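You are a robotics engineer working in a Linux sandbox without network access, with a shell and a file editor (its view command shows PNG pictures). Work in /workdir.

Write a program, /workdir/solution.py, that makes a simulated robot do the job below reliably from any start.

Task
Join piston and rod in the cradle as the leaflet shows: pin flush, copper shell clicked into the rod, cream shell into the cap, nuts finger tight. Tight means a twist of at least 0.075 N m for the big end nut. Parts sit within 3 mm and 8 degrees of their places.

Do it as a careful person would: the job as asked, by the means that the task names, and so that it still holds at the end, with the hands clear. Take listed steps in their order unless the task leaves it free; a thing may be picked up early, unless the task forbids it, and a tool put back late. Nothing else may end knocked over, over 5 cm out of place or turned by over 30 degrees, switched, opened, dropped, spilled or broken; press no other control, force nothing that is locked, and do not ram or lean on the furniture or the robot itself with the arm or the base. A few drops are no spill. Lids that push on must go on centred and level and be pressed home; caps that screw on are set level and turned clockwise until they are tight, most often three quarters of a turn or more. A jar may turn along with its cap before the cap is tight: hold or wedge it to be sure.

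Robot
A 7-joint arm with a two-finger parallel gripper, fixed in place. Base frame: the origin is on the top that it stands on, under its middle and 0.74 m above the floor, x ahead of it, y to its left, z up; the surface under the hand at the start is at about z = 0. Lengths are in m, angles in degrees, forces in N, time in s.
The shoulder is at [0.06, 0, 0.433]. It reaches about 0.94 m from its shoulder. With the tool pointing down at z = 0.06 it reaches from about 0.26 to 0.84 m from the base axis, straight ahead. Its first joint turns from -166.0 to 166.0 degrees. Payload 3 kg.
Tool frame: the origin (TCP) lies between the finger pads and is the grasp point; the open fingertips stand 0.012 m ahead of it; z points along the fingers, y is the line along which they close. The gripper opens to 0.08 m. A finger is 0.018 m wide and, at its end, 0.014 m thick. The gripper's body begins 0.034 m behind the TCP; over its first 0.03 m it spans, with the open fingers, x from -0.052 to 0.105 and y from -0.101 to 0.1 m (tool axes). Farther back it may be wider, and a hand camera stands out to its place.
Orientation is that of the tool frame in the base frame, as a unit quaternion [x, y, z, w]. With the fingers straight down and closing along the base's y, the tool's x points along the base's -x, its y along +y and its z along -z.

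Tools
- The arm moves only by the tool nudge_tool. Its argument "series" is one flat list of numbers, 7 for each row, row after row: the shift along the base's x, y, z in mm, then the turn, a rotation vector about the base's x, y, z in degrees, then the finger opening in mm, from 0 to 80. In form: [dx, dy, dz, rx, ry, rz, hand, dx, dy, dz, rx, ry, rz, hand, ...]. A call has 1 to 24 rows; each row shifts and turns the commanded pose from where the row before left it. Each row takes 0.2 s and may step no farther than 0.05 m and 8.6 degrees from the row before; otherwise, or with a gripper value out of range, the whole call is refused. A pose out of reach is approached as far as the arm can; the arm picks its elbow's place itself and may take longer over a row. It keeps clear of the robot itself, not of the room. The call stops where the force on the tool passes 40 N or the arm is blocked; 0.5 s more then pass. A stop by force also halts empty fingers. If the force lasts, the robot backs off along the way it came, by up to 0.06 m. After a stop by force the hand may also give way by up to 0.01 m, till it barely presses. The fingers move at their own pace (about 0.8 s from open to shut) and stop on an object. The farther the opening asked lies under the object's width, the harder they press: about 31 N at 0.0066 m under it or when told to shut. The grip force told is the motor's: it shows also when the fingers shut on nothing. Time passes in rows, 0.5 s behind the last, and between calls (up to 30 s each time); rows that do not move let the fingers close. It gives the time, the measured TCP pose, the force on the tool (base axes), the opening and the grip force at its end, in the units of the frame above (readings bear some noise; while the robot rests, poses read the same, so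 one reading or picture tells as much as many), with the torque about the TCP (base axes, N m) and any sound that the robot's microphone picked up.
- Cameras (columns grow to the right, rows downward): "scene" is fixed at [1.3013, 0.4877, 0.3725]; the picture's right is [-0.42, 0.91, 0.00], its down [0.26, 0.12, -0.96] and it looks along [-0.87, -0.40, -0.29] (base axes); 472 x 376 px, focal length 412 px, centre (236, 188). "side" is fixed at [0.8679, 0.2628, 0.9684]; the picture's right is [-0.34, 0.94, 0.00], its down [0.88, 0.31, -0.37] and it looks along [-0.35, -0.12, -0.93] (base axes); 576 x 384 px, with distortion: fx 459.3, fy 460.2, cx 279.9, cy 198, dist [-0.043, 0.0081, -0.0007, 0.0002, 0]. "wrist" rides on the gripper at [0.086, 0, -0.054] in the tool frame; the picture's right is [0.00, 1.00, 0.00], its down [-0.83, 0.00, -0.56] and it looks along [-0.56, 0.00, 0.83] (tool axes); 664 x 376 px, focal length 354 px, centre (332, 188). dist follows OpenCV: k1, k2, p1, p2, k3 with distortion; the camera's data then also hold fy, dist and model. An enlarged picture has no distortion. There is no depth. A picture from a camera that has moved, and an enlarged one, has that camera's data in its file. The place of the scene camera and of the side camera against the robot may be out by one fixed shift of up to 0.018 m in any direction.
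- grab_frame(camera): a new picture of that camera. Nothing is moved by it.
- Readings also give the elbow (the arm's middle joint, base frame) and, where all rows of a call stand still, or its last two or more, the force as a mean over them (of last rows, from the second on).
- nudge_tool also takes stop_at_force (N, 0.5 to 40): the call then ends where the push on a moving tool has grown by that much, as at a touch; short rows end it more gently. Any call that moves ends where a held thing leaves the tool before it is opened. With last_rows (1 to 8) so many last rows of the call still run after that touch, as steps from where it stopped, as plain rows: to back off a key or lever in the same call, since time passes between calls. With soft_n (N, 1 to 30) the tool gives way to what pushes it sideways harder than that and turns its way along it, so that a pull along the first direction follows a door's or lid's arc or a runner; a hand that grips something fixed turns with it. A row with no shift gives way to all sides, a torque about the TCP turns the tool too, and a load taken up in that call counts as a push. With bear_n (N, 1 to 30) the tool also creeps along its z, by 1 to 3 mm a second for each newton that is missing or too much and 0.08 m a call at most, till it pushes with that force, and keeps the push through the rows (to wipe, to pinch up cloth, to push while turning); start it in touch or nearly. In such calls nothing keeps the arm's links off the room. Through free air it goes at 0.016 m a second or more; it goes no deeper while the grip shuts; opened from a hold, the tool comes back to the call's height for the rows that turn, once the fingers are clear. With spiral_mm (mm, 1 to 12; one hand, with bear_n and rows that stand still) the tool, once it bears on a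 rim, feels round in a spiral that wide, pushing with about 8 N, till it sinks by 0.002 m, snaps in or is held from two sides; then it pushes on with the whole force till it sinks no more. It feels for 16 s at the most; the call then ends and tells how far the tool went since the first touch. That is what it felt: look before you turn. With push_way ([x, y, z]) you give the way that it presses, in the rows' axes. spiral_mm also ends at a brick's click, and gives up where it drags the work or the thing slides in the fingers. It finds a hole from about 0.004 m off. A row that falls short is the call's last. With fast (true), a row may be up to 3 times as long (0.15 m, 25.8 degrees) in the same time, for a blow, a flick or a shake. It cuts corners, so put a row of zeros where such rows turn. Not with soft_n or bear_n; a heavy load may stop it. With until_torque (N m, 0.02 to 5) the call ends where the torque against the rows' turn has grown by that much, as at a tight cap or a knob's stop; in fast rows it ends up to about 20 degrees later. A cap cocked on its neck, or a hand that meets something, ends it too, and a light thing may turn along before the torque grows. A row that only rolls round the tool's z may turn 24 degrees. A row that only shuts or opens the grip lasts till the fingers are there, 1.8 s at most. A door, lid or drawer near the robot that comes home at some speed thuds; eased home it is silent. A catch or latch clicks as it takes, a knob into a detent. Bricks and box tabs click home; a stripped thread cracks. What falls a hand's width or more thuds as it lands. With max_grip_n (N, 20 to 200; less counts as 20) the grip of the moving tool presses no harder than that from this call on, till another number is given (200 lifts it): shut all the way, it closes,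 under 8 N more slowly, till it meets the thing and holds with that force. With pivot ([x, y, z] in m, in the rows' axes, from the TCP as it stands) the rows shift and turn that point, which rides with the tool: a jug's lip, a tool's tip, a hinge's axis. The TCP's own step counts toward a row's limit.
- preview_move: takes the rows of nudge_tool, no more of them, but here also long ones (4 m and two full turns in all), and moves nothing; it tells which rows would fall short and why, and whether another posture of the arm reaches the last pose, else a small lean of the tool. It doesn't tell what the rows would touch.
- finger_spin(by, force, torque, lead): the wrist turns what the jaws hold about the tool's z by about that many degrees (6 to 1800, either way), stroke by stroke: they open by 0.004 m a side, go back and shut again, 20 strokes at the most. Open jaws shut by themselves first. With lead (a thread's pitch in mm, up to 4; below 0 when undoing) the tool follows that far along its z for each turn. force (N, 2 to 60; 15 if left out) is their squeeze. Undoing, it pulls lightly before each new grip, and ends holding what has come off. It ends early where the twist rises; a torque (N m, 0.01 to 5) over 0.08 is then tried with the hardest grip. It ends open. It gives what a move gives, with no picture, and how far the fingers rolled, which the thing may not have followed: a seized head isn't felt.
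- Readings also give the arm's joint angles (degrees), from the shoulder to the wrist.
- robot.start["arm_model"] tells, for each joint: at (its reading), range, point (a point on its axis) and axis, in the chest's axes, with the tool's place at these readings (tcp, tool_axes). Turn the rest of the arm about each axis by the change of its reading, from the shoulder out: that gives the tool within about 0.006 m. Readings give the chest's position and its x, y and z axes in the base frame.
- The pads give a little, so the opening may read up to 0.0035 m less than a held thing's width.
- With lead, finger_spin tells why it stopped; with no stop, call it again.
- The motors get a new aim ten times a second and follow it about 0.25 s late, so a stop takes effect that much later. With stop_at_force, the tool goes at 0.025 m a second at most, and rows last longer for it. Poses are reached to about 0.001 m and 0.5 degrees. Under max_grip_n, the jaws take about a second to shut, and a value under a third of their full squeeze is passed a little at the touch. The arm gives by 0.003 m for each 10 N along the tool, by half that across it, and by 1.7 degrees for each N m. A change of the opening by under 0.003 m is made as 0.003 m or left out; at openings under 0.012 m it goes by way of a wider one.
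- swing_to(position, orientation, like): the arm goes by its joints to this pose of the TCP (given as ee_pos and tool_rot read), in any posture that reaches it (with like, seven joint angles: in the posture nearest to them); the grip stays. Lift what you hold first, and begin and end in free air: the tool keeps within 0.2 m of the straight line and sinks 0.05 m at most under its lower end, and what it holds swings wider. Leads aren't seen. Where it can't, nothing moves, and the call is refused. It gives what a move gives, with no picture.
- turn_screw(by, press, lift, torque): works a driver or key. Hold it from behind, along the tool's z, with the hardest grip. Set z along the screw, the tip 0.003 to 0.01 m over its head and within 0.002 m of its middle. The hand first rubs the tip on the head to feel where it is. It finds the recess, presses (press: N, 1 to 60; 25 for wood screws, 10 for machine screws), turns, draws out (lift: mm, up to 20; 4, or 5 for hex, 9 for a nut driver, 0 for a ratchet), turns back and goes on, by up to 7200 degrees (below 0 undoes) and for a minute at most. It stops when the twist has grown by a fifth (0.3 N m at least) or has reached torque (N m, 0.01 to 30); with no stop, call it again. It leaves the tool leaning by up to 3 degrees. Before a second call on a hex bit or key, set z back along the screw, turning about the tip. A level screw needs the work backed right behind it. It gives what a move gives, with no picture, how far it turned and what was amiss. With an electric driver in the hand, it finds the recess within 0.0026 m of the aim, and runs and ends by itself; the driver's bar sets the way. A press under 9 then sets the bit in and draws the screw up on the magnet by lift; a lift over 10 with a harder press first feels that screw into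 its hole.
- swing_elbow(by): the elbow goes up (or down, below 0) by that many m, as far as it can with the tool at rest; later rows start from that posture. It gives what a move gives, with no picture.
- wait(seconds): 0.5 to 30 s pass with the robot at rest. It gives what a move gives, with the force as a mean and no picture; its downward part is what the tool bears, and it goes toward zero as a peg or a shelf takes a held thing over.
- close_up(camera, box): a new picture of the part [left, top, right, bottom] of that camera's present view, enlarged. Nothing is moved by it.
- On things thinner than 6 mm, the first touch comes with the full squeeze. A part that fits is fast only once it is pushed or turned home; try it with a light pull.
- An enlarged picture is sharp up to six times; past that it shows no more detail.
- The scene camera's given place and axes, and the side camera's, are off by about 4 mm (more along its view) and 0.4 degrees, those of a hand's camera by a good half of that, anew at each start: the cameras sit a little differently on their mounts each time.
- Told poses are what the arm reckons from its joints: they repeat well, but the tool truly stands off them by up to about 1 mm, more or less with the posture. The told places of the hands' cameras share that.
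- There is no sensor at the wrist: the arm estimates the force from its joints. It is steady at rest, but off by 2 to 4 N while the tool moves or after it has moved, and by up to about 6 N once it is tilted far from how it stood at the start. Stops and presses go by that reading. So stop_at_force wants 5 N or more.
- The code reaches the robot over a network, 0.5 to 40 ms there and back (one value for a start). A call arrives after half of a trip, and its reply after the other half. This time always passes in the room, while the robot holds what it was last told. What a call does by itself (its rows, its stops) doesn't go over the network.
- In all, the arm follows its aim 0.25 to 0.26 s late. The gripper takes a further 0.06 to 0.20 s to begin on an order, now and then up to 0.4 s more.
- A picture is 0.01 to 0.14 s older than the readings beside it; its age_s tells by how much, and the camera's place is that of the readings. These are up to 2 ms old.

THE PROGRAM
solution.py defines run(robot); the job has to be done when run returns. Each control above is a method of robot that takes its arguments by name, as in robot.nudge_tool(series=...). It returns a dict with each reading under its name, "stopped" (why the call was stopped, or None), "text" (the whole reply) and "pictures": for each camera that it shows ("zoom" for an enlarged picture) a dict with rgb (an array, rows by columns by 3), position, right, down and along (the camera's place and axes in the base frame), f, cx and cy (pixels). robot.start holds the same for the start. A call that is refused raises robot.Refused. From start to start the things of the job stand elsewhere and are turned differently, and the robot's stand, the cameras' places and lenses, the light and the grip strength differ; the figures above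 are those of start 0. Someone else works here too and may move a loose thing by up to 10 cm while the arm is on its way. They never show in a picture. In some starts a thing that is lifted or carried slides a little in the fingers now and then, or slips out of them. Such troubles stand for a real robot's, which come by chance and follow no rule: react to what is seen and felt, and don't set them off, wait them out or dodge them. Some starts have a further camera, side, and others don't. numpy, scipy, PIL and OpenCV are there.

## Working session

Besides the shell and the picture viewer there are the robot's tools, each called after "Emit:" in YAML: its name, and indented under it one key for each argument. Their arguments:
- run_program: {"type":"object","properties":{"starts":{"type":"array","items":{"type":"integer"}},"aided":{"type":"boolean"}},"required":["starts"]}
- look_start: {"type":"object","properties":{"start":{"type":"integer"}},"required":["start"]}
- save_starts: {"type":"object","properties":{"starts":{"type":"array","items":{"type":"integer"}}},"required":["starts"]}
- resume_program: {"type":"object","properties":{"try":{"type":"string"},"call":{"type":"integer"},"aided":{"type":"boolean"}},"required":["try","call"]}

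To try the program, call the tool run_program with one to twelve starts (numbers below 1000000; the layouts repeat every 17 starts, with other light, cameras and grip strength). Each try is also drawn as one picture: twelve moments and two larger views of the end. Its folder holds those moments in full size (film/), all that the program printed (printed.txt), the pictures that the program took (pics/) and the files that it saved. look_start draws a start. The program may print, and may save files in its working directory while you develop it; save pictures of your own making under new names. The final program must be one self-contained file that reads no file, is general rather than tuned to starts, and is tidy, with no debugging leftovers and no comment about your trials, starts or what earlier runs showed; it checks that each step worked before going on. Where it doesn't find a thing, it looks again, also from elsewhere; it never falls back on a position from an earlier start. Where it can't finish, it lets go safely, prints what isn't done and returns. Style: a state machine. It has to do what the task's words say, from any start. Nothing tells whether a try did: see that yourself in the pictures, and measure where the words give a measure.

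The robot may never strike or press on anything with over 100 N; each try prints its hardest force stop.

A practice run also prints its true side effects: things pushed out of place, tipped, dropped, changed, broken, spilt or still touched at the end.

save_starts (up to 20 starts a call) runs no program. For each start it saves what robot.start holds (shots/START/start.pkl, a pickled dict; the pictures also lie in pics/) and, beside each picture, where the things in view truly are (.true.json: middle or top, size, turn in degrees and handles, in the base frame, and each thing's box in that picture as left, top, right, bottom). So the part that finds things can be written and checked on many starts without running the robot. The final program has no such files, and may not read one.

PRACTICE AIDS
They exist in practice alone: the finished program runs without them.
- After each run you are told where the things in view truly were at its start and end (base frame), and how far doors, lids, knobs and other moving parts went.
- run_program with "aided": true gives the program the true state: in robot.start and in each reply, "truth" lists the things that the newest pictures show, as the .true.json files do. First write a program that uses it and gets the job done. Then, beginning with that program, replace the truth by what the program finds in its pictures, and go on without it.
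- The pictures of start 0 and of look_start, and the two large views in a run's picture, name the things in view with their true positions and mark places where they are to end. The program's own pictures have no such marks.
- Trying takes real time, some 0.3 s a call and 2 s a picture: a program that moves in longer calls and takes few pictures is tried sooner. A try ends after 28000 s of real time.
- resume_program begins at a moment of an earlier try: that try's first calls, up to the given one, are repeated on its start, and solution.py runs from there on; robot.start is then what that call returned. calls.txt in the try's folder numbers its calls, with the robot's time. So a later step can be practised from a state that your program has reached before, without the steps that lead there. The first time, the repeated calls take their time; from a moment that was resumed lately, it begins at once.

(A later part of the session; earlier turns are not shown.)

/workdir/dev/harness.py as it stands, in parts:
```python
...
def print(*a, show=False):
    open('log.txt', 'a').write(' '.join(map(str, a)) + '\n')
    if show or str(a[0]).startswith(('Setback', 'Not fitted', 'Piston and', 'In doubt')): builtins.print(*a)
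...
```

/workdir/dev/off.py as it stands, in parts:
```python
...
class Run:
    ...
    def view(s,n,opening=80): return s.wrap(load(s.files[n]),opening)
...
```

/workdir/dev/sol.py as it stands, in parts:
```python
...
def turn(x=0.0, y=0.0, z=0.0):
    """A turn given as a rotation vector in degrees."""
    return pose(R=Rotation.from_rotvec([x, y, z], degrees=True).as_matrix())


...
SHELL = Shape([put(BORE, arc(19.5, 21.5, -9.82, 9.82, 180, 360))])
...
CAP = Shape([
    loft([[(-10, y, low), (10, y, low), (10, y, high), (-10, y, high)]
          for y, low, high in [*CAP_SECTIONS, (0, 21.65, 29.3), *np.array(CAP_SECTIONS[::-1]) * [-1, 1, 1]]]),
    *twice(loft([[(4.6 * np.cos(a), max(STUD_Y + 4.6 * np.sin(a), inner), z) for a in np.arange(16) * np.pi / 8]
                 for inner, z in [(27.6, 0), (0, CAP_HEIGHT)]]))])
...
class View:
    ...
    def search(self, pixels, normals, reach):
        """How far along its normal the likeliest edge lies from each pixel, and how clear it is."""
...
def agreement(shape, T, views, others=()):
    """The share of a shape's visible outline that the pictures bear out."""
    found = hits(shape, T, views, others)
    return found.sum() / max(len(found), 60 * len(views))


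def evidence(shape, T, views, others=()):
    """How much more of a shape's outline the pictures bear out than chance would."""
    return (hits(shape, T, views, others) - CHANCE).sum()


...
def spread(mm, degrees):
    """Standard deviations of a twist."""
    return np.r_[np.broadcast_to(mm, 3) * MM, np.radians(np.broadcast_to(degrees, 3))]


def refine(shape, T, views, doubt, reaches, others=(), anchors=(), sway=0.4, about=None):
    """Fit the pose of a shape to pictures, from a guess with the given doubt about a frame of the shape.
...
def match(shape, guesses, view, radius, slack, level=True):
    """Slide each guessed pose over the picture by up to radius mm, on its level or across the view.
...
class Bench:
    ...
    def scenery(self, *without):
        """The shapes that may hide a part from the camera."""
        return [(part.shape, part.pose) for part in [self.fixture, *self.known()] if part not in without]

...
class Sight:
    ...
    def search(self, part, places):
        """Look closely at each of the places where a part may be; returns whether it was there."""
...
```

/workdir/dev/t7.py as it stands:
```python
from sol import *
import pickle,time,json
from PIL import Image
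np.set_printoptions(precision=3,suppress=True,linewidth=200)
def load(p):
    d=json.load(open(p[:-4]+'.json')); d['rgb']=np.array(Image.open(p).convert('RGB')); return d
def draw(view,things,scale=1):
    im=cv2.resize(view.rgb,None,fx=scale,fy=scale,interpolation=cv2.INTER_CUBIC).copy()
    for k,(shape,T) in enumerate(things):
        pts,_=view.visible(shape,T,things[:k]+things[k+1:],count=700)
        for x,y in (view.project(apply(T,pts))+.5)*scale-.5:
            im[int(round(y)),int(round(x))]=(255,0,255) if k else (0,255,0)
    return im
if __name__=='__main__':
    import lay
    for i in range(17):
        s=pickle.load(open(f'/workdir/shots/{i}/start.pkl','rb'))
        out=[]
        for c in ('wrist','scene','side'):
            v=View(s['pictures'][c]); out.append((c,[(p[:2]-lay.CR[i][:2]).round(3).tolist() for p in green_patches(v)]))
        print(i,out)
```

Emit:
run_program:
  starts: [0,2,7,11,13,14,15,16]

```text
start 0: the program ran to its end; ended at 2490 s after 1457 calls; force stops 0; side effects: none; picture: runs/048_start0/film.png
truly, at the start (base frame, m): slipper piston middle [0.349, 0.077, 0.036], turned -10.0 degrees; forged rod middle [0.379, -0.038, 0.022], turned -53.0 degrees; bright piston pin middle [0.604, 0.343, 0.02], turned -41.0 degrees; big end cap middle [0.53, 0.027, 0.027], turned 96.0 degrees; copper rod shell middle [0.49, 0.364, 0.023], turned -9.0 degrees; cream cap shell middle [0.545, 0.277, 0.023], turned -100.0 degrees; big end nut middle [0.648, 0.088, 0.007], turned -86.0 degrees; big end nut middle [0.757, 0.368, 0.007], turned -45.0 degrees; piston cradle middle [0.449, 0.173, 0.089], turned 45.0 degrees; piston job board middle [0.463, 0.159, 0.012], turned 45.0 degrees
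truly, at the end (base frame, m): slipper piston middle [0.449, 0.173, 0.069], turned 45.0 degrees; forged rod middle [0.444, 0.178, 0.132], turned -136.0 degrees; bright piston pin middle [0.449, 0.173, 0.071], turned 135.0 degrees; big end cap middle [0.438, 0.184, 0.19], turned 44.0 degrees; copper rod shell middle [0.441, 0.182, 0.164], turned 44.0 degrees; cream cap shell middle [0.439, 0.184, 0.186], turned 44.0 degrees; big end nut middle [0.417, 0.206, 0.197], turned -119.0 degrees; big end nut middle [0.458, 0.164, 0.205], turned 78.0 degrees; piston cradle middle [0.449, 0.173, 0.089], turned 45.0 degrees
Setback: the piston was let go for practice.
perched piston 147 [ -0. -34.  78.] [ 0. -0.  1.]
Setback: the rod was let go for practice.
Setback: the pin was let go for practice.
Setback: the copper shell is not where it seemed to be.
Setback: the copper shell was let go for practice.
perched copper shell 697 [ -0.  12. 167.] [-0.   -0.21  0.98]
Setback: the cream shell was let go for practice.
perched cream shell 831 [ -46. -161.   33.] [ 0. -0.  1.]
Setback: the cap has slipped out of the fingers.
Setback: the second nut has slipped out of the fingers.
Piston and rod are joined.

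start 2: the program ran to its end; ended at 2350 s after 1409 calls; force stops 0; side effects: none; picture: runs/048_start2/film.png
truly, at the start (base frame, m): slipper piston middle [0.314, 0.18, 0.036], turned 161.0 degrees; forged rod middle [0.379, 0.033, 0.022], turned -54.0 degrees; bright piston pin middle [0.604, 0.414, 0.02], turned -42.0 degrees; big end cap middle [0.546, 0.16, 0.027], turned 88.0 degrees; copper rod shell middle [0.525, 0.401, 0.023], turned -59.0 degrees; cream cap shell middle [0.625, 0.208, 0.023], turned -143.0 degrees; big end nut middle [0.633, 0.543, 0.007], turned 97.0 degrees; big end nut middle [0.601, 0.311, 0.019], turned -44.0 degrees; piston cradle middle [0.449, 0.244, 0.089], turned 45.0 degrees; piston job board middle [0.463, 0.23, 0.012], turned 45.0 degrees; piston leaflet middle [0.179, 0.432, 0.133], turned 38.0 degrees
truly, at the end (base frame, m): slipper piston middle [0.449, 0.244, 0.069], turned 45.0 degrees; forged rod middle [0.444, 0.249, 0.132], turned -135.0 degrees; bright piston pin middle [0.45, 0.244, 0.071], turned 135.0 degrees; big end cap middle [0.438, 0.255, 0.19], turned -135.0 degrees; copper rod shell middle [0.441, 0.252, 0.164], turned 45.0 degrees; cream cap shell middle [0.438, 0.255, 0.186], turned 43.0 degrees; big end nut middle [0.458, 0.235, 0.205], turned 0.0 degrees; big end nut middle [0.417, 0.277, 0.197], turned -121.0 degrees; piston cradle middle [0.449, 0.244, 0.089], turned 45.0 degrees
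Setback: the piston was let go for practice.
Setback: the rod was let go for practice.
Setback: the pin was let go for practice.
Setback: the copper shell was let go for practice.
perched copper shell 619 [ -0.  11. 164.] [0.   0.14 0.99]
Setback: the cream shell is not where it seemed to be.
Setback: the cream shell was let go for practice.
perched cream shell 808 [   9. -128.   33.] [-0. -0.  1.]
Setback: the cap was let go for practice.
perched cap 953 [ -1.  22. 219.] [ 0.   -0.13  0.99]
Setback: the second nut was let go for practice.
Piston and rod are joined.

start 7: the program ran to its end; ended at 2101 s after 1218 calls; force stops 0; side effects: none; picture: runs/048_start7/film.png
truly, at the start (base frame, m): slipper piston middle [0.273, 0.211, 0.036], turned -168.0 degrees; forged rod middle [0.344, 0.068, 0.022], turned -52.0 degrees; bright piston pin middle [0.569, 0.449, 0.02], turned -41.0 degrees; big end cap middle [0.496, 0.183, 0.027], turned 169.0 degrees; copper rod shell middle [0.506, 0.374, 0.023], turned 141.0 degrees; cream cap shell middle [0.443, 0.435, 0.023], turned 18.0 degrees; big end nut middle [0.755, 0.339, 0.007], turned 176.0 degrees; big end nut middle [0.523, 0.1, 0.007], turned 127.0 degrees; piston leaflet middle [0.241, 0.549, 0.133], turned 52.0 degrees; piston cradle middle [0.414, 0.279, 0.089], turned 45.0 degrees; piston job board middle [0.428, 0.265, 0.012], turned 45.0 degrees
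truly, at the end (base frame, m): slipper piston middle [0.414, 0.279, 0.069], turned -136.0 degrees; forged rod middle [0.408, 0.284, 0.132], turned 44.0 degrees; bright piston pin middle [0.414, 0.279, 0.071], turned 134.0 degrees; big end cap middle [0.402, 0.29, 0.19], turned -137.0 degrees; copper rod shell middle [0.405, 0.287, 0.164], turned -136.0 degrees; cream cap shell middle [0.403, 0.29, 0.186], turned -136.0 degrees; big end nut middle [0.393, 0.342, 0.031], turned 173.0 degrees; big end nut middle [0.382, 0.312, 0.198], turned 118.0 degrees; piston cradle middle [0.414, 0.279, 0.089], turned 45.0 degrees
truly, parts that move: crane pump handle turns from 0 (shut) to 40 (open) degrees: -0 at the start, -0 to -0 on the way, -0 at the end
Setback: the piston was let go for practice.
perched piston 137 [ -0. -35.  78.] [0. 0. 1.]
Setback: the rod was let go for practice.
Setback: the pin was let go for practice.
perched pin 365 [75. -7. 32.] [ 0.01 -0.    1.  ]
Setback: the copper shell is not where it seemed to be.
Setback: the copper shell was let go for practice.
perched copper shell 553 [ -1.  12. 166.] [-0.    0.12  0.99]
Setback: the cream shell was let go for practice.
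perched cream shell 663 [  -3. -122.   39.] [0.   0.93 0.36]
Setback: the cap was let go for practice.
perched cap 803 [ -1.  24. 219.] [-0.01  0.13  0.99]
Setback: the second nut was let go for practice.
Setback: the second nut cannot be got at.
Setback: the second nut cannot be got at.
Setback: the second nut cannot be got at.
Setback: the second nut cannot be got at.
Setback: the second nut cannot be got at.
Setback: the second nut cannot be got at.
Setback: the second nut cannot be got at.
Setback: the second nut cannot be got at.
Setback: the second nut cannot be got at.
Setback: the second nut cannot be got at.
Setback: the second nut cannot be got at.
Not fitted: second nut.

start 11: the program ran to its end; ended at 2239 s after 1344 calls; force stops 0; side effects: none; picture: runs/048_start11/film.png
truly, at the start (base frame, m): slipper piston middle [0.23, -0.14, 0.036], turned 0.0 degrees; forged rod middle [0.241, -0.245, 0.022], turned -98.0 degrees; bright piston pin middle [0.67, -0.135, 0.02], turned -87.0 degrees; big end cap middle [0.581, -0.101, 0.027], turned -57.0 degrees; copper rod shell middle [0.598, -0.176, 0.023], turned 74.0 degrees; cream cap shell middle [0.622, -0.354, 0.011], turned 136.0 degrees; big end nut middle [0.507, -0.283, 0.019], turned 94.0 degrees; big end nut middle [0.453, -0.336, 0.007], turned 57.0 degrees; piston leaflet middle [0.446, 0.127, 0.133], turned -5.0 degrees; crane pump handle middle [0.88, 0.382, 0.374], turned to -0.0 degrees (shut 0.0, open 40.0)
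truly, at the end (base frame, m): slipper piston middle [0.44, -0.146, 0.069], turned 0.0 degrees; forged rod middle [0.44, -0.138, 0.132], turned 180.0 degrees; bright piston pin middle [0.44, -0.146, 0.071], turned -90.0 degrees; big end cap middle [0.441, -0.13, 0.19], turned 180.0 degrees; copper rod shell middle [0.44, -0.134, 0.164], turned -1.0 degrees; cream cap shell middle [0.441, -0.13, 0.186], turned -1.0 degrees; big end nut middle [0.44, -0.158, 0.205], turned 75.0 degrees; big end nut middle [0.441, -0.1, 0.197], turned 15.0 degrees; piston cradle middle [0.44, -0.145, 0.089], turned 0.0 degrees
truly, parts that move: crane pump handle turns from 0 (shut) to 40 (open) degrees: -0 at the start, -0 to -0 on the way, -0 at the end
Setback: the piston was let go for practice.
perched piston 136 [  0. -34.  78.] [-0.  0.  1.]
Setback: the rod was let go for practice.
Setback: the pin was let go for practice.
Setback: the pin has slipped out of the fingers.
Setback: the pin has slipped out of the fingers.
Setback: the copper shell was let go for practice.
perched copper shell 687 [ -1.  12. 166.] [0.   0.12 0.99]
Setback: the cream shell was let go for practice.
perched cream shell 776 [141.  45.  33.] [-0.  0.  1.]
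Setback: the cap was let go for practice.
Setback: the second nut has slipped out of the fingers.
Piston and rod are joined.

start 13: the program ran to its end; ended at 1177 s after 753 calls; force stops 0; side effects: none; picture: runs/048_start13/film.png
truly, at the start (base frame, m): slipper piston middle [0.34, 0.23, 0.036], turned 90.0 degrees; forged rod middle [0.445, 0.241, 0.022], turned -12.0 degrees; bright piston pin middle [0.335, 0.67, 0.02], turned 3.0 degrees; big end cap middle [0.508, 0.571, 0.027], turned 15.0 degrees; copper rod shell middle [0.36, 0.33, 0.023], turned -92.0 degrees; cream cap shell middle [0.391, 0.575, 0.023], turned -4.0 degrees; big end nut middle [0.466, 0.361, 0.019], turned -14.0 degrees; big end nut middle [0.534, 0.47, 0.007], turned 176.0 degrees
truly, at the end (base frame, m): slipper piston middle [0.345, 0.44, 0.07], turned -90.0 degrees; forged rod middle [0.205, 0.215, 0.018], turned 10.0 degrees; bright piston pin middle [0.335, 0.67, 0.02], turned 0.0 degrees; big end cap middle [0.508, 0.571, 0.027], turned 15.0 degrees; copper rod shell middle [0.36, 0.33, 0.023], turned -92.0 degrees; cream cap shell middle [0.391, 0.575, 0.023], turned -4.0 degrees; big end nut middle [0.466, 0.361, 0.019], turned -14.0 degrees; big end nut middle [0.534, 0.47, 0.007], turned 176.0 degrees; piston cradle middle [0.345, 0.44, 0.089], turned 90.0 degrees
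Setback: the piston was let go for practice.
perched piston 146 [ -0. -35.  78.] [-0. -0.  1.]
Setback: the piston has slipped out of the fingers.
Setback: the piston is not where it seemed to be.
Setback: the fingers did not get the piston.
Setback: the piston is not where it seemed to be.
Setback: the piston is not where it seemed to be.
Setback: the rod was let go for practice.
Setback: the rod cannot be got at.
Setback: the rod cannot be got at.
Setback: the rod cannot be got at.
Setback: the rod cannot be got at.
Setback: the rod cannot be got at.
Setback: the rod cannot be got at.
Setback: the rod cannot be got at.
Setback: the rod cannot be got at.
Setback: the rod cannot be got at.
Setback: the rod cannot be got at.
Setback: the rod cannot be got at.
Not fitted: rod, pin, copper shell, cream shell, cap, first nut, second nut.

start 14: the program ran to its end; ended at 2740 s after 1852 calls; force stops 0; side effects: none; picture: runs/048_start14/film.png
truly, at the start (base frame, m): slipper piston middle [0.277, 0.241, 0.036], turned 45.0 degrees; forged rod middle [0.309, 0.104, 0.022], turned -52.0 degrees; bright piston pin middle [0.534, 0.485, 0.02], turned -42.0 degrees; big end cap middle [0.686, 0.507, 0.015], turned -167.0 degrees; copper rod shell middle [0.457, 0.125, 0.011], turned 102.0 degrees; cream cap shell middle [0.41, 0.176, 0.023], turned -178.0 degrees; big end nut middle [0.538, 0.21, 0.007], turned 69.0 degrees; big end nut middle [0.616, 0.265, 0.007], turned -103.0 degrees
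truly, at the end (base frame, m): slipper piston middle [0.379, 0.314, 0.069], turned 45.0 degrees; forged rod middle [0.373, 0.32, 0.132], turned -135.0 degrees; bright piston pin middle [0.378, 0.314, 0.071], turned -45.0 degrees; big end cap middle [0.368, 0.326, 0.19], turned -135.0 degrees; copper rod shell middle [0.37, 0.323, 0.164], turned -134.0 degrees; cream cap shell middle [0.368, 0.326, 0.186], turned -135.0 degrees; big end nut middle [0.381, 0.312, 0.206], turned -140.0 degrees; big end nut middle [0.346, 0.347, 0.197], turned -119.0 degrees; piston cradle middle [0.378, 0.315, 0.089], turned 45.0 degrees
Setback: the piston was let go for practice.
perched piston 171 [ -0. -34.  78.] [0. 0. 1.]
Setback: the rod was let go for practice.
Setback: the piston does not sit squarely in the cup.
Setback: the pin was let go for practice.
Setback: the copper shell was let go for practice.
perched copper shell 657 [ -0.  12. 166.] [-0.    0.12  0.99]
Setback: the cream shell was let go for practice.
perched cream shell 781 [ 179. -111.   56.] [-0.    0.74  0.67]
Setback: the cream shell is not where it seemed to be.
Setback: the cream shell is nowhere to be seen.
Setback: the cap was let go for practice.
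perched cap 1158 [ -1.  24. 219.] [-0.    0.13  0.99]
Setback: the second nut is not where it seemed to be.
Setback: the second nut was let go for practice.
perched second nut 1382 [  0.  -4. 207.] [-0.23  0.95 -0.23]
Setback: the fingers did not get the second nut.
Setback: the fingers met something on their way to the second nut.
Setback: the fingers met something on their way to the second nut.
Setback: the second nut has been moved.
Setback: the second nut is nowhere to be seen.
Setback: the second nut is not on its stud.
Setback: the second nut is nowhere to be seen.
Not fitted: second nut.

start 15: the program ran to its end; ended at 2736 s after 1991 calls; force stops 0; side effects: none; picture: runs/048_start15/film.png
truly, at the start (base frame, m): slipper piston middle [0.362, 0.239, 0.036], turned -12.0 degrees; forged rod middle [0.202, 0.139, 0.022], turned -65.0 degrees; bright piston pin middle [0.428, 0.52, 0.02], turned -42.0 degrees; big end cap middle [0.358, 0.45, 0.027], turned 128.0 degrees; copper rod shell middle [0.604, 0.513, 0.011], turned -10.0 degrees; cream cap shell middle [0.445, 0.303, 0.023], turned 27.0 degrees; big end nut middle [0.634, 0.424, 0.007], turned 142.0 degrees; big end nut middle [0.345, 0.499, 0.019], turned 46.0 degrees; piston job board middle [0.286, 0.336, 0.012], turned 45.0 degrees; piston cradle middle [0.272, 0.35, 0.089], turned 45.0 degrees
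truly, at the end (base frame, m): slipper piston middle [0.272, 0.35, 0.069], turned 45.0 degrees; forged rod middle [0.267, 0.355, 0.132], turned -135.0 degrees; bright piston pin middle [0.272, 0.35, 0.071], turned -45.0 degrees; big end cap middle [0.262, 0.362, 0.19], turned -135.0 degrees; copper rod shell middle [0.264, 0.359, 0.164], turned 47.0 degrees; cream cap shell middle [0.262, 0.361, 0.186], turned 43.0 degrees; big end nut middle [0.276, 0.349, 0.206], turned -151.0 degrees; big end nut middle [0.24, 0.383, 0.197], turned -1.0 degrees; piston cradle middle [0.272, 0.35, 0.089], turned 45.0 degrees
Setback: the piston was let go for practice.
perched piston 131 [ -0. -34.  78.] [-0. -0.  1.]
Setback: the rod was let go for practice.
Setback: the pin was let go for practice.
Setback: the copper shell was let go for practice.
perched copper shell 641 [ -1.  12. 167.] [-0.    0.12  0.99]
Setback: the cream shell was let go for practice.
perched cream shell 753 [186. -44.  37.] [0.   0.77 0.64]
Setback: the cap was let go for practice.
perched cap 884 [ -1.  25. 219.] [0.   0.13 0.99]
Setback: the second nut was let go for practice.
perched second nut 1037 [  2.  -4. 207.] [-0.05  0.98 -0.18]
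Setback: the fingers met something on their way to the second nut.
Setback: the second nut has been moved.
Setback: the second nut is nowhere to be seen.
Setback: the second nut is not on its stud.
Setback: the second nut is nowhere to be seen.
Setback: the second nut is not on its stud.
Setback: the second nut is nowhere to be seen.
Not fitted: second nut.

start 16: the program ran to its end; ended at 2747 s after 1734 calls; force stops 0; side effects: none; picture: runs/048_start16/film.png
truly, at the start (base frame, m): slipper piston middle [0.201, 0.211, 0.036], turned 67.0 degrees; forged rod middle [0.273, 0.068, 0.022], turned -57.0 degrees; bright piston pin middle [0.499, 0.449, 0.02], turned -42.0 degrees; big end cap middle [0.511, 0.243, 0.027], turned 36.0 degrees; copper rod shell middle [0.477, 0.209, 0.023], turned 13.0 degrees; cream cap shell middle [0.512, 0.331, 0.023], turned 85.0 degrees; big end nut middle [0.58, 0.545, 0.007], turned 18.0 degrees; big end nut middle [0.321, 0.407, 0.019], turned -71.0 degrees; piston cradle middle [0.343, 0.279, 0.089], turned 45.0 degrees; piston job board middle [0.357, 0.265, 0.012], turned 45.0 degrees
truly, at the end (base frame, m): slipper piston middle [0.343, 0.279, 0.069], turned -136.0 degrees; forged rod middle [0.338, 0.284, 0.132], turned -136.0 degrees; bright piston pin middle [0.343, 0.279, 0.071], turned 135.0 degrees; big end cap middle [0.332, 0.29, 0.19], turned -136.0 degrees; copper rod shell middle [0.335, 0.287, 0.164], turned 44.0 degrees; cream cap shell middle [0.126, 0.337, 0.011], turned 140.0 degrees; big end nut middle [0.311, 0.312, 0.198], turned 2.0 degrees; big end nut middle [0.352, 0.27, 0.205], turned -123.0 degrees; piston cradle middle [0.343, 0.279, 0.089], turned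 45.0 degrees
Setback: the piston was let go for practice.
Setback: the rod was let go for practice.
Setback: the piston does not sit squarely in the cup.
Setback: the pin was let go for practice.
Setback: the copper shell was let go for practice.
perched copper shell 726 [  0.  11. 164.] [-0.    0.14  0.99]
Setback: the cream shell was let go for practice.
perched cream shell 806 [  93. -145.   33.] [-0. -0.  1.]
Setback: the cap was let go for practice.
perched cap 932 [  0.  28. 219.] [0.01 0.13 0.99]
Setback: the cap is not where it seemed to be.
Setback: the second nut was let go for practice.
Piston and rod are joined.
```

```bash
cd /workdir; cp dev/final_045.py solution.py; grep -n "" runs/048_start16/log.txt | sed -n '/cream shell was let go/,/second nut was let go/p' | cut -c1-220 | head -90
```

```text
250:Setback: the cream shell was let go for practice.
251:  cradle fit 801 0.92/210 [0.07 0.04]
252:  cradle fit 801 0.92/210 [0.07 0.04]
253:== saved 801 t 1143.5 real 1560 cpu 340
254:  track cream shell [803, 806] 0.98/506 moved [ 0.04 -1.95  0.41] [-5.64  0.39  0.09] sway [-0.16  0.13 -0.01]
255:  track cream shell [803, 806] 0.98/505 moved [ 0.01 -0.04 -0.03] [-0.05 -0.    0.  ] sway [-0.09  0.05  0.05]
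256:  redness 0.19
257:  redness 0.2
258:  measure cream shell [803, 806] 0.97/502 [  93.35 -144.92   32.53] up [-0. -0.  1.] moved [  0.65   0.3  -19.4 ]
259:perched cream shell 806 [  93. -145.   33.] [-0. -0.  1.]
260:== saved 806 t 1154.6 real 1578 cpu 345
261:  track cap [808, 811] 0.77/201 moved [-0.22  0.01 -0.04] [ 0.03 -0.64  0.02] sway [0.16 0.19 0.03]
262:  track cap [808, 811] 0.76/193 moved [-0.07  0.02 -0.03] [ 0.04 -0.44 -0.05] sway [0.19 0.19 0.03]
263:  measure cap [808, 811] 0.78/205 [  93.07 -145.04   27.55] up [-0.  0. -1.] moved [ 0.09 -0.05  0.25]
264:  track cream shell [813, 815] 0.93/482 moved [-0.01  0.   -0.01] [ 0.  0. -0.] sway [-0.01 -0.04 -0.08]
265:  track cream shell [813, 815] 0.93/482 moved [-0.  0. -0.] [0. 0. 0.] sway [-0.01 -0.04 -0.08]
266:  redness 0.2
267:  redness 0.19
268:  measure cream shell [813, 815] 0.93/482 [  93.6  -144.79   33.01] up [-0. -0.  1.] moved [0.09 0.27 0.48]
269:plan ClickShell cream shell cost 0.7 w19.6 skew (0, 0, 0) tilt 0 > -0 [  2.  40.  20. 127. -42.  20. -67.] [  3.  39.  19. 128. -40.  19. -69.]
270:  track cream shell [819] 0.97/183 moved [-0.26 -0.42 -0.31] [0.08 0.1  0.  ] sway [-0.  0.  0.]
271:  track cream shell [826] 0.98/96 moved [-0.26 -0.26  0.34] [-0.43 -0.05 -0.14] sway [ 0.2   0.16 -0.03]
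272:  track cream shell [828] 0.95/92 moved [-0.18 -0.38 -0.25] [ 0.09 -0.04 -0.09] sway [ 0.12 -0.06  0.01]
273:push cream shell 0.69 0.4
274: #834 nudge_tool [  0.   0. -18.   0.   0.   0.] g0 {'stop_at_force': 5} [511.1 242.4  38.3] F [0.8, 0.9, -0.5] T [-0.3, 0.14, 0.08] o0.0/32.4  stopped in row 7: FORCE's line, as far along as the tool got 
275: #839 nudge_tool [-0.4  -0.03 -2.    0.    0.    0.  ] g0  [511.3 242.5  37.2] F [-5.1, -3.8, 21.5] T [-0.47, 0.08, -0.07] o0.0/32.4   ['heard: snap']
276:press [0.3  0.16 7.48] [-5.1 -3.8 21.5] True
277:  track cap [845, 849] 0.71/179 moved [0.06 0.05 0.06] [-0.07 -0.49 -0.03] sway [0.26 0.11 0.03]
278:  track cap [845, 849] 0.67/162 moved [0.1  0.05 0.06] [-0.2  -0.56  0.33] sway [0.26 0.07 0.06]
279:  measure cap [845, 849] 0.71/178 [  93.43 -144.99   27.35] up [-0. -0. -1.] moved [ 0.22  0.29 -0.21]
280:  track cream shell [851, 853] 0.96/537 moved [0.29 0.11 0.22] [ 0.05 -0.07  1.27] sway [-0.12 -0.02 -0.08]
281:inspect cream shell [0.27 0.1  0.22] [ 0.05 -0.07  1.27]
282:== saved 853 t 1222.9 real 1658 cpu 360
283:  track rod [855, 857] 0.68/210 moved [ 0.17 -0.18 -0.13] [-0.1  -0.05  0.79] sway [-0.02  0.06 -0.15]
284:  track cap [859, 861] 0.76/263 moved [ 0.    0.   -0.04] [-0.03 -0.05 -0.04] sway [-0.03 -0.06 -0.08]
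285:  track cap [859, 861] 0.76/262 moved [-0.  0. -0.] [-0.01 -0.01 -0.  ] sway [-0.03 -0.06 -0.07]
286:  measure cap [859, 861] 0.76/262 [  93.74 -145.06   27.86] up [-0.  0. -1.] moved [0.27 0.17 0.52]
287:plan LayDown cap cost 6.1 w74.8 skew (0, 0, 0) tilt 52 > -28 [31. 69. -0. 65. -5. 97. -5.] [  30.   49.    2.  102.   31.   48. -143.]
288:  track cap [866] 0.73/120 moved [0.21 0.01 0.15] [ 0.08  0.04 -0.08] sway [0. 0. 0.]
289:  track cap [877] 0.79/122 moved [ 0.43  0.3  -0.02] [0.02 1.72 0.07] sway [0.06 0.14 0.05]
290:push cap 0.64 0.1
291:  track cap [883, 886] 0.78/268 moved [-0.   -0.01 -0.02] [-0.02 -0.11 -0.06] sway [-0.11  0.05  0.03]
292:  track cap [883, 886] 0.77/265 moved [-0.01 -0.   -0.01] [-0.   -0.04 -0.03] sway [-0.11  0.05  0.03]
293:  measure cap [883, 886] 0.78/267 [180.21 -70.66  22.61] up [-1. -0.  0.] moved [ 0.62 -0.32  0.65]
294:== saved 886 t 1277.2 real 1722 cpu 374
295:  track rod [889, 891] 0.64/187 moved [-0.31 -0.07  0.04] [ 0.17  0.21 -0.46] sway [-0.16 -0.06  0.16]
296:  track cap [894, 897] 0.79/277 moved [-0.03 -0.03 -0.  ] [-0.   -0.08 -0.12] sway [-0.16 -0.11 -0.06]
297:  track cap [894, 897] 0.80/278 moved [-0.02 -0.   -0.01] [ 0.   -0.05 -0.05] sway [-0.16 -0.12 -0.05]
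298:  measure cap [894, 897] 0.79/275 [180.15 -70.95  22.16] up [-1.  0.  0.] moved [ 0.16 -0.25 -0.45]
299:  track cap [901] 0.70/93 moved [-0.13  0.21 -0.44] [ 0.06 -0.19 -0.13] sway [-0.  0. -0.]
300:Setback: the cap was let go for practice.
301:  cradle fit 928 0.90/218 [0.26 0.15]
302:  cradle fit 928 0.90/218 [0.26 0.15]
303:== saved 928 t 1334.2 real 1789 cpu 382
304:  track cap [930, 932] 0.67/188 moved [ 0.01 -0.   -0.  ] [-0.   -0.05 -0.01] sway [0.02 0.12 0.01]
305:  track cap [930, 932] 0.67/189 moved [ 0.   -0.01 -0.  ] [0.01 0.01 0.01] sway [0.02 0.12 0.01]
306:  measure cap [930, 932] 0.67/189 [  0.4   27.88 218.56] up [0.01 0.13 0.99] moved [-3.46  3.31  0.4 ]
307:perched cap 932 [  0.  28. 219.] [0.01 0.13 0.99]
308:== saved 932 t 1344.0 real 1801 cpu 387
309:  track rod [935, 937] 0.63/184 moved [ 0.1  -0.18 -0.01] [-0.29  0.12 -0.74] sway [-0.13 -0.02  0.22]
310:  track cap [940, 944] 0.58/120 moved [-0.07 -0.02 -0.02] [ 0.13  0.18 -0.1 ] sway [-0.07  0.03  0.04]
311:  track cap [940, 944] 0.58/120 moved [-0.02 -0.01  0.  ] [ 0.05  0.03 -0.02] sway [-0.06  0.04  0.05]
312:  measure failed the cap is not where it seemed to be 944 [  0.4   27.88 218.56]
313:Setback: the cap is not where it seemed to be.
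314:  cradle fit 949 0.79/165 [0.62 0.27]
315:  cradle fit 949 0.79/163 [0.64 0.3 ]
316:== saved 949 t 1369.8 real 1826 cpu 393
317:  track cap [1003, 1010] 0.25/-50 moved [-0.63  0.35  0.94] [ 2.5  -0.33 -0.29] sway [ 0.02  0.01 -0.  ]
318:  track cap [1003, 1010] 0.06/-124 moved [0.07 0.08 0.01] [-0.    0.04 -0.52] sway [-0. -0.  0.]
319:  measure failed the cap is not where it seemed to be 1010 [-81.8   28.84  40.07]
320:  track cap [1014, 1018] 0.37/9 moved [ 0.   -0.03  0.01] [-0.    0.01  0.  ] sway [-0.03 -0.03 -0.01]
321:  track cap [1014, 1018] 0.37/9 moved [ 0.   -0.01  0.  ] [-0.  0.  0.] sway [-0.03 -0.03 -0.01]
322:  measure failed the cap is not where it seemed to be 1018 [-83.8  -27.76  44.48]
323:  track cap [1023, 1027] 0.34/-5 moved [ 0.01  0.12 -0.01] [-0.    0.01 -0.03] sway [-0.   -0.02 -0.01]
324:  track cap [1023, 1027] 0.34/-5 moved [0.   0.03 0.  ] [-0. -0. -0.] sway [ 0.   -0.02 -0.01]
325:  measure failed the cap is not where it seemed to be 1027 [221.39   5.68  53.88]
326:  track cap [1030, 1034] 0.25/-48 moved [-0.83  0.82  1.37] [-1.1  -1.51 -6.66] sway [-0.  0.  0.]
327:  track cap [1030, 1034] 0.25/-48 moved [0.31 0.53 0.06] [-0.18 -1.04  0.12] sway [-0.01  0.03  0.01]
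328:  measure failed the cap is not where it seemed to be 1034 [245.06   7.17  49.78]
329: #1037 swing_to   [313.6 209.9 247.2] F [0.6, 2.4, 0.3] T [-0.34, 0.13, -0.07] o80.1/0.0 [42, 2, -1, 145, -2, 67, -2]  ['heard: pop, thud']
330:  track cap [1100, 1138] 0.68/203 moved [ 0.03 -0.03  0.01] [ 0.02  0.04 -0.05] sway [-0.08 -0.07 -0.05]
331:  track cap [1100, 1138] 0.68/203 moved [ 0. -0.  0.] [ 0.    0.   -0.01] sway [-0.08 -0.07 -0.05]
332:  measure cap [1100, 1138] 0.67/201 [-97.71 111.85  21.86] up [-1.  0.  0.] moved [ 0.5  -0.74  2.08]
333:== saved 1138 t 1584.6 real 2034 cpu 457
334:  track rod [1143, 1145] 0.67/199 moved [ 0.18 -0.06 -0.28] [-0.23 -0.29  0.61] sway [-0.11  0.19 -0.14]
335:  track cap [1159, 1197] 0.64/180 moved [-0.14  0.04 -0.05] [-0.03 -0.8  -0.04] sway [-0.18 -0.02 -0.09]
336:  track cap [1159, 1197] 0.64/178 moved [-0.02  0.02 -0.  ] [-0.02 -0.07  0.06] sway [-0.19 -0.02 -0.09]
337:  measure cap [1159, 1197] 0.64/182 [-97.82 111.92  22.22] up [-1.  0.  0.] moved [-0.12 -0.04  0.36]
338:plan LayDown cap cost 10.2 w19.6 skew [0 0 0] tilt -2 > -2 [ 68.  29.  -3. 160. -18. -11. -40.] [ 38.  47.   1. 109.  -3.  22.  12.]
339:  track cap [1203] 0.61/64 moved [0.04 0.21 0.03] [-0.15 -0.04  0.28] sway [ 0. -0.  0.]
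```

```bash
cd /workdir && grep -h "heard" runs/*/log.txt | sed "s/.*\['heard/heard/" | sort | uniq -c | sort -rn | head -20; grep -l "pop" runs/*/log.txt; ls runs/046_start918 runs/046_start918/film; grep -c "cap has slipped" runs/04[0-6]*/printed.txt | grep -v ":0"
```

```text
    187 heard: snap']
     19 heard: thud', 'stopped: the held thing left the tool; the commanded pose is now the measured one']
     12 heard: thud']
      2 heard: thud, thud']
      1 press [1.02 0.   7.79] [-3.3 -1.5 21.8] heard: snap
      1 press [1.01 1.22 7.33] [-1.2  1.6  1.1] heard: snap
      1 press [0.92 0.39 7.25] [-4.2 -2.2 21.6] heard: snap
      1 press [0.89 0.14 7.18] [-1.7  0.4 28.6] heard: snap
      1 press [0.88 0.67 7.09] [-2.7 -3.2 13.8] heard: snap
      1 press [0.67 0.03 7.32] [-1.2 -0.6 17.5] heard: snap
      1 press [0.63 0.04 7.33] [-1.4 -2.5 21.9] heard: snap
      1 press [0.57 0.64 7.42] [-3.4 -0.6 22.1] heard: snap
      1 press [0.54 0.28 7.  ] [-3.9 -0.8 29.6] heard: snap
      1 press [0.53 1.57 7.08] [-0.4  0.1  0.4] heard: snap
      1 press [0.51 0.06 7.3 ] [-3.9 -1.1 24.6] heard: snap
      1 press [0.49 0.03 7.24] [-2.9 -4.2 19.3] heard: snap
      1 press [0.48 0.97 7.52] [ 0.   0.3 -0.1] heard: snap
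      1 press [0.48 0.26 6.88] [-3.1 -1.9 22.6] heard: snap
      1 press [0.43 1.   7.35] [-4.1 -4.8 22.9] heard: snap
      1 press [0.41 1.25 6.98] [-0.2  0.1  0.8] heard: snap
runs/048_start16/log.txt
runs/046_start918:
calls.txt
film
film.png
pics
printed.txt
solution.py

runs/046_start918/film:
00_0s.png
01_36s.png
02_87s.png
03_131s.png
04_191s.png
05_299s.png
06_434s.png
07_662s.png
08_774s.png
09_905s.png
10_1195s.png
11_1437s.png
runs/040_start715/printed.txt:2
runs/041_start724/printed.txt:1
runs/042_start819/printed.txt:1
runs/045_start922/printed.txt:1
```

```bash
cd /workdir/dev && cat > t_lining.py <<'EOF'
from off import *
import re, os
for d in sorted(glob.glob('/workdir/runs/04[018]_start*')):
    name=d.split('/')[-1]; last=None
    if not os.path.exists(d+'/log.txt') or not glob.glob(d+'/pics/*_zoom.png'): continue
    for l in open(d+'/log.txt'):
        if m:=re.search(r'measure cap \[(\d+), (\d+)\]',l): last=int(m[1]),int(m[2])
        elif l.startswith('plan'): last=None
        elif (m:=re.match(r'== saved (\d+)',l)) and last:
            R=Run(name,int(m[1])); b=R.bench
            if b.cap.pose is not None and not b.cap.fitted:
                views=[R.view(n,60) for n in last]; T=b.cap.pose; seat=T@turn(y=180)
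                o=b.scenery(b.cap,b.cream)
                T=refine(CAP,T,views,spread(.3,.3),(0.7,0.4),o+[(SHELL,seat)]*b.cream.fitted); seat=T@turn(y=180)
                print(name,last,'lined' if b.cream.fitted else 'BARE ',T[2,:3].round(1),f'{agreement(SHELL,seat,views,o+[(CAP,T)]):.2f} {evidence(SHELL,seat,views,o+[(CAP,T)]):.0f}',flush=True)
            last=None
EOF
timeout 570 python3 t_lining.py 2>&1 | awk '{print $4,$5,$6,$7,$8,$9,$10,$11,$1,$2,$3}' | sort | cut -c1-90 | awk '{k=$1; c[k]++; print}' | head -120
```

```text
BARE [ 0. -0. -1.] 0.37 15  041_start718 (110, 115)
BARE [ 0. -0. -1.] 0.37 20  041_start718 (395, 398)
BARE [ 0. -0. -1.] 0.53 149  041_start721 (69, 72)
BARE [ 0. -0. -1.] 0.57 181  040_start616 (67, 70)
BARE [ 0. -0. -1.] 0.63 223  041_start714 (72, 75)
BARE [ 0. -0. -1.] 0.64 229  048_start0 (70, 73)
BARE [ 0. -0. -1.] 0.65 231  040_start408 (71, 74)
BARE [ 0. 0. -1.] 0.34 -6  048_start16 (75, 79)
BARE [ 0. 0. -1.] 0.51 122  048_start14 (735, 738)
BARE [ 0. 0. -1.] 0.56 175  048_start15 (712, 714)
BARE [ 0. 0. -1.] 0.58 188  040_start722 (362, 365)
BARE [ 0. 0. -1.] 0.61 210  040_start723 (68, 72)
BARE [ 0. 0. -1.] 0.62 207  048_start14 (740, 743)
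BARE [-0. -0. -1.] 0.34 -10   040_start616 (959, 964)
BARE [-0. -0. -1.] 0.36 7   048_start11 (738, 742)
BARE [-0. -0. -1.] 0.37 15   040_start717 (446, 449)
BARE [-0. -0. -1.] 0.38 24   040_start715 (70, 74)
BARE [-0. -0. -1.] 0.38 24   041_start714 (512, 515)
BARE [-0. -0. -1.] 0.38 30   041_start730 (466, 469)
BARE [-0. -0. -1.] 0.39 31   041_start727 (68, 72)
BARE [-0. -0. -1.] 0.39 35   048_start15 (716, 719)
BARE [-0. -0. -1.] 0.39 36   048_start7 (70, 73)
BARE [-0. -0. -1.] 0.40 39   040_start625 (68, 72)
BARE [-0. -0. -1.] 0.40 46   048_start13 (67, 70)
BARE [-0. -0. -1.] 0.43 64   048_start14 (74, 76)
BARE [-0. -0. -1.] 0.46 86   048_start0 (784, 787)
BARE [-0. -0. -1.] 0.51 127   048_start16 (772, 775)
BARE [-0. -0. -1.] 0.55 179   048_start14 (783, 787)
BARE [-0. -0. -1.] 0.56 166   041_start724 (72, 76)
BARE [-0. -0. -1.] 0.62 189   041_start720 (67, 71)
BARE [-0. -0.2 -1. ] 0.52 140  040_start717 (70, 73)
BARE [-0. 0. -1.] 0.34 -5   040_start616 (733, 738)
BARE [-0. 0. -1.] 0.36 5   048_start11 (69, 73)
BARE [-0. 0. -1.] 0.36 7   041_start730 (123, 127)
BARE [-0. 0. -1.] 0.37 20   048_start7 (603, 606)
BARE [-0. 0. -1.] 0.41 48   040_start719 (71, 73)
BARE [-0. 0. -1.] 0.55 158   048_start15 (67, 70)
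BARE [-0. 0. -1.] 0.58 157   048_start2 (760, 764)
BARE [-0. 0. -1.] 0.59 171   041_start716 (71, 75)
BARE [-0. 0. -1.] 0.60 175   048_start2 (85, 89)
BARE [-0. 0. -1.] 0.61 173   048_start2 (669, 673)
BARE [-0.2 0.4 -0.9] 0.54 152   040_start722 (67, 70)
lined [ 0. -0. -1.] 0.87 473  041_start718 (450, 453)
lined [ 0. -0. -1.] 0.88 440  041_start724 (670, 673)
lined [ 0. -0. -1.] 0.89 503  041_start720 (477, 481)
lined [ 0. -0. -1.] 0.91 502  041_start724 (597, 601)
lined [ 0. -0. -1.] 0.91 505  041_start727 (556, 559)
lined [ 0. -0. -1.] 0.92 501  040_start719 (477, 481)
lined [ 0. -0. 1.] 0.79 117  040_start715 (845, 848)
lined [ 0. -0.1 1. ] 0.82 178 048_start2 (951, 953)
lined [ 0. 0. -1.] 0.86 460  048_start15 (794, 798)
lined [ 0. 0. -1.] 0.92 505  040_start717 (503, 506)
lined [ 1. -0. -0.] 0.89 402  041_start716 (400, 403)
lined [ 1. -0. -0.] 0.92 408  041_start724 (713, 716)
lined [ 1. -0. 0.] 0.93 426  040_start723 (465, 468)
lined [ 1. 0. -0.] 0.88 394  048_start2 (900, 904)
lined [-0. -0. -1.] 0.77 375   040_start408 (649, 653)
lined [-0. -0. -1.] 0.87 471   040_start723 (418, 421)
lined [-0. -0. -1.] 0.89 507   048_start0 (868, 872)
lined [-0. -0. -1.] 0.94 536   048_start11 (819, 823)
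lined [-0. -0. -1.] 0.95 407   048_start0 (988, 992)
lined [-0. -0. -1.] 0.95 538   041_start727 (505, 508)
lined [-0. 0. -1.] 0.79 383   048_start16 (845, 849)
lined [-0. 0. -1.] 0.89 490   040_start722 (414, 418)
lined [-0. 0. -1.] 0.91 501   040_start715 (626, 630)
lined [-0. 0. -1.] 0.92 510   048_start2 (853, 857)
lined [-0. 0. -1.] 0.92 512   048_start7 (704, 708)
lined [-0. 0. -1.] 0.94 489   041_start716 (351, 354)
lined [-0. 0. -1.] 0.94 536   041_start714 (649, 653)
lined [-0. 0. -1.] 0.95 534   041_start721 (408, 411)
lined [-0. 0. -1.] 0.95 544   048_start14 (1071, 1075)
lined [-0. 0. -1.] 0.97 560   041_start730 (546, 550)
lined [-0. 0.1 1. ] 0.89 200  048_start7 (801, 803)
lined [-0. 0.1 1. ] 0.90 202  048_start14 (1156, 1158)
lined [-0. 0.2 1. ] 0.84 128  040_start715 (808, 811)
lined [-1. -0. -0.] 0.82 336   048_start16 (883, 886)
lined [-1. -0. -0.] 0.88 382   040_start722 (458, 461)
lined [-1. -0. -0.] 0.91 397   041_start720 (529, 532)
lined [-1. -0. -0.] 0.92 382   048_start11 (1004, 1007)
lined [-1. -0. 0.] 0.43 44   048_start16 (1242, 1245)
lined [-1. -0. 0.] 0.44 62   048_start16 (1100, 1138)
lined [-1. -0. 0.] 0.90 394   048_start11 (868, 871)
lined [-1. -0. 0.] 0.91 405   041_start718 (504, 508)
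lined [-1. -0. 0.] 0.91 406   048_start7 (753, 756)
lined [-1. -0. 0.] 0.92 419   048_start0 (1026, 1030)
lined [-1. -0. 0.] 0.93 416   041_start727 (589, 591)
lined [-1. -0. 0.] 0.94 434   048_start0 (915, 919)
lined [-1. -0. 0.] 0.94 435   041_start714 (691, 694)
lined [-1. -0. 0.] 0.96 397   040_start719 (519, 521)
lined [-1. 0. -0.] 0.87 278   040_start715 (672, 675)
lined [-1. 0. -0.] 0.93 414   040_start717 (543, 546)
lined [-1. 0. 0.] 0.88 384   040_start408 (693, 696)
lined [-1. 0. 0.] 0.89 375   048_start15 (835, 838)
lined [-1. 0. 0.] 0.90 397   041_start730 (586, 589)
lined [-1. 0. 0.] 0.92 409   041_start721 (457, 460)
lined [-1. 0. 0.] 0.93 355   040_start715 (736, 738)
lined [-1. 0. 0.] 0.94 426   048_start14 (1110, 1113)
lined [0. 0.1 1. ] 0.81 171  048_start16 (930, 932)
lined [0. 0.1 1. ] 0.91 201  048_start15 (881, 884)
```

```bash
cd /workdir && grep -n "" runs/048_start13/log.txt | sed -n '/piston was let go/,/cannot be got/p' | grep -v "track\|cradle fit\|redness" | cut -c1-230 | head -70
```

```text
44:Setback: the piston was let go for practice.
47:== saved 140 t 231.9 real 371 cpu 80
50:  measure piston [142, 146] 0.81/227 [ -0.09 -35.15  77.81] up [-0. -0.  1.] moved [ 0.35  0.16 -0.28]
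51:perched piston 146 [ -0. -35.  78.] [-0. -0.  1.]
52:== saved 146 t 244.3 real 389 cpu 86
55:  measure piston [148, 152] 0.83/239 [ -0.22 -34.99  77.95] up [0. 0. 1.] moved [-0.16 -0.13  0.14]
56:plan SeatPiston piston cost 1.9 w54 skew (0, 0, 0) tilt -28 > -28 [  45.   41.    2.  107.   23.   55. -150.] [  47.   41.    2.  109.   25.   52. -151.]
58: #159 nudge_tool [ 5.58  0.3  40.09 -0.08  0.24 -0.1 ] g0  [387.9 440.3 124.9] F [0.2, 0.9, -0.4] T [-0.06, 0.1, 0.11] o21.3/0.0  stopped in row 3: the held thing left the tool; the commanded pose is now the measured one 
59:Setback: the piston has slipped out of the fingers.
62:== saved 164 t 273.1 real 423 cpu 92
63:  measure failed the piston is not where it seemed to be 166 [  0.39 -39.91  76.62]
64:  measure failed the piston is not where it seemed to be 169 [  0.42 -19.91  76.62]
65:  measure failed the piston is not where it seemed to be 172 [-19.61 -39.88  76.62]
66:  measure failed the piston is not where it seemed to be 175 [ 20.39 -39.94  76.62]
67:  measure failed the piston is not where it seemed to be 178 [  0.36 -59.91  76.61]
68:  measure failed the piston is not where it seemed to be 181 [-19.58 -19.88  76.62]
69:  measure failed the piston is not where it seemed to be 184 [ 20.42 -19.94  76.62]
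70:  measure failed the piston is not where it seemed to be 187 [-19.64 -59.88  76.61]
71:  measure failed the piston is not where it seemed to be 190 [ 20.36 -59.94  76.61]
72:  measure failed the piston is not where it seemed to be 193 [ 0.45  0.09 76.63]
73:  measure failed the piston is not where it seemed to be 196 [-39.61 -39.85  76.62]
74:  measure failed the piston is not where it seemed to be 199 [ 40.39 -39.97  76.61]
75:== saved 199 t 323.1 real 505 cpu 118
78:  measure piston [235, 238] 0.84/144 [   0.55 -135.8    34.84] up [-0.  0. -1.] moved [-0.74  0.15  1.26]
79:== saved 238 t 362.1 real 554 cpu 128
82:  measure failed the piston is not where it seemed to be 243 [   0.55 -135.8    34.84]
83:Setback: the piston is not where it seemed to be.
86:== saved 248 t 381.4 real 582 cpu 133
89:  measure piston [283, 286] 0.82/134 [   0.93 -135.77   34.92] up [-0. -0. -1.] moved [-0.8   1.2   0.66]
90:== saved 286 t 420.2 real 636 cpu 143
93:  measure piston [288, 291] 0.74/116 [   0.64 -135.73   35.32] up [-0. -0. -1.] moved [-0.04 -0.3   0.4 ]
94:plan LayDown piston cost 7.8 w54 skew (0, 0, 0) tilt -32 > 58 [  37.   59.    3.   80.   20.   67. -151.] [ 29.  41.   1. 124.  26.  71.   9.]
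96:Setback: the fingers did not get the piston.
99:== saved 305 t 454.3 real 678 cpu 152
102:  measure failed the piston is not where it seemed to be 310 [   0.64 -135.73   35.32]
103:Setback: the piston is not where it seemed to be.
106:== saved 315 t 473.8 real 703 cpu 158
109:  measure piston [350, 353] 0.82/139 [   1.29 -135.64   34.87] up [-0.  0. -1.] moved [-0.74  0.42  1.31]
110:== saved 353 t 509.6 real 751 cpu 168
113:  measure piston [355, 357] 0.77/122 [   1.32 -135.82   35.03] up [-0. -0. -1.] moved [0.18 0.03 0.16]
114:plan LayDown piston cost 9.6 w54 skew (0, 0, 0) tilt -12 > 63 [  43.   48.    1.  101.   12.   40. -144.] [ 14.  33.   4. 153. 111.  63.  -7.]
117: #382 nudge_tool [ 0.   0.  -8.3  0.   0.   0. ] g0 {'stop_at_force': 5} [315.4 237.3  50.1] F [0.8, -0.5, -0.5] T [0.2, 0.16, -0.08] o53.9/34.4  stopped in row 4: FORCE's line, as far along as the tool got 
118:push piston 0.87 0.2
121:  measure failed the piston is not where it seemed to be 391 [-200.     29.99   43.03]
122:Setback: the piston is not where it seemed to be.
125:== saved 396 t 576.2 real 842 cpu 183
128:  measure piston [433, 437] 0.78/165 [-207.66   31.54   42.81] up [-0.16  0.99  0.01] moved [-0.41 -0.07  0.25]
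129:== saved 437 t 620.4 real 892 cpu 192
132:  measure piston [439, 443] 0.76/159 [-207.47   31.59   42.59] up [-0.16  0.99  0.01] moved [-0.05  0.19 -0.22]
133:plan SeatPiston piston cost 4.7 w54 skew (0, 0, 0) tilt 42 > -48 [ 54.  35.   1. 132. -32.  53.   4.] [  40.   51.    4.   94.   29.   75. -154.]
137: #469 nudge_tool [  0.    0.  -12.2   0.    0.    0. ] g0 {'stop_at_force': 6} [349.9 440.   81.3] F [-1.3, 0.7, -1.3] T [-0.03, -0.19, 0.08] o53.9/34.1  stopped in row 5: FORCE's line, as far along as the tool got 
138:push piston 6.01 0.2
139:push piston 1.42 0.4
141:inspect piston [-0.05 -0.43  0.34] [-0.25  0.11 -0.18]
142:== saved 478 t 674.6 real 955 cpu 199
144:inspect piston [ 0.02 -0.48  0.38] [-0.23 -0.07 -0.22]
147:  measure rod [484, 486] 0.81/356 [-198.95  -99.51   21.87] up [-1.  0.  0.] moved [-0.18 -0.06  0.1 ]
149:Setback: the rod was let go for practice.
150: #516 swing_to   [328.2 424.5 331.9] F [1.3, 0.4, -0.1] T [-0.06, -0.06, 0.01] o46.9/0.1 [56, 9, 0, 120, 5, 70, 13]  ['heard: thud, thud']
153:== saved 517 t 736.6 real 1037 cpu 213
154:  measure failed the rod is not where it seemed to be 519 [  0.46 -15.7  167.31]
155:  measure failed the rod is not where it seemed to be 521 [  0.48  -5.69 131.31]
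156:  measure failed the rod is not where it seemed to be 523 [-19.54 -15.67 167.31]
157:  measure failed the rod is not where it seemed to be 525 [ 20.46 -15.73 167.3 ]
158:  measure failed the rod is not where it seemed to be 527 [  0.43 -35.7  167.3 ]
159:  measure failed the rod is not where it seemed to be 529 [ -9.51   4.32 158.31]
160:  measure failed the rod is not where it seemed to be 531 [ 10.49   4.29 158.31]
161:  measure failed the rod is not where it seemed to be 533 [-19.57 -35.67 167.3 ]
162:  measure failed the rod is not where it seemed to be 535 [ 20.43 -35.73 167.3 ]
163:  measure failed the rod is not where it seemed to be 537 [-29.51   4.35 158.31]
```

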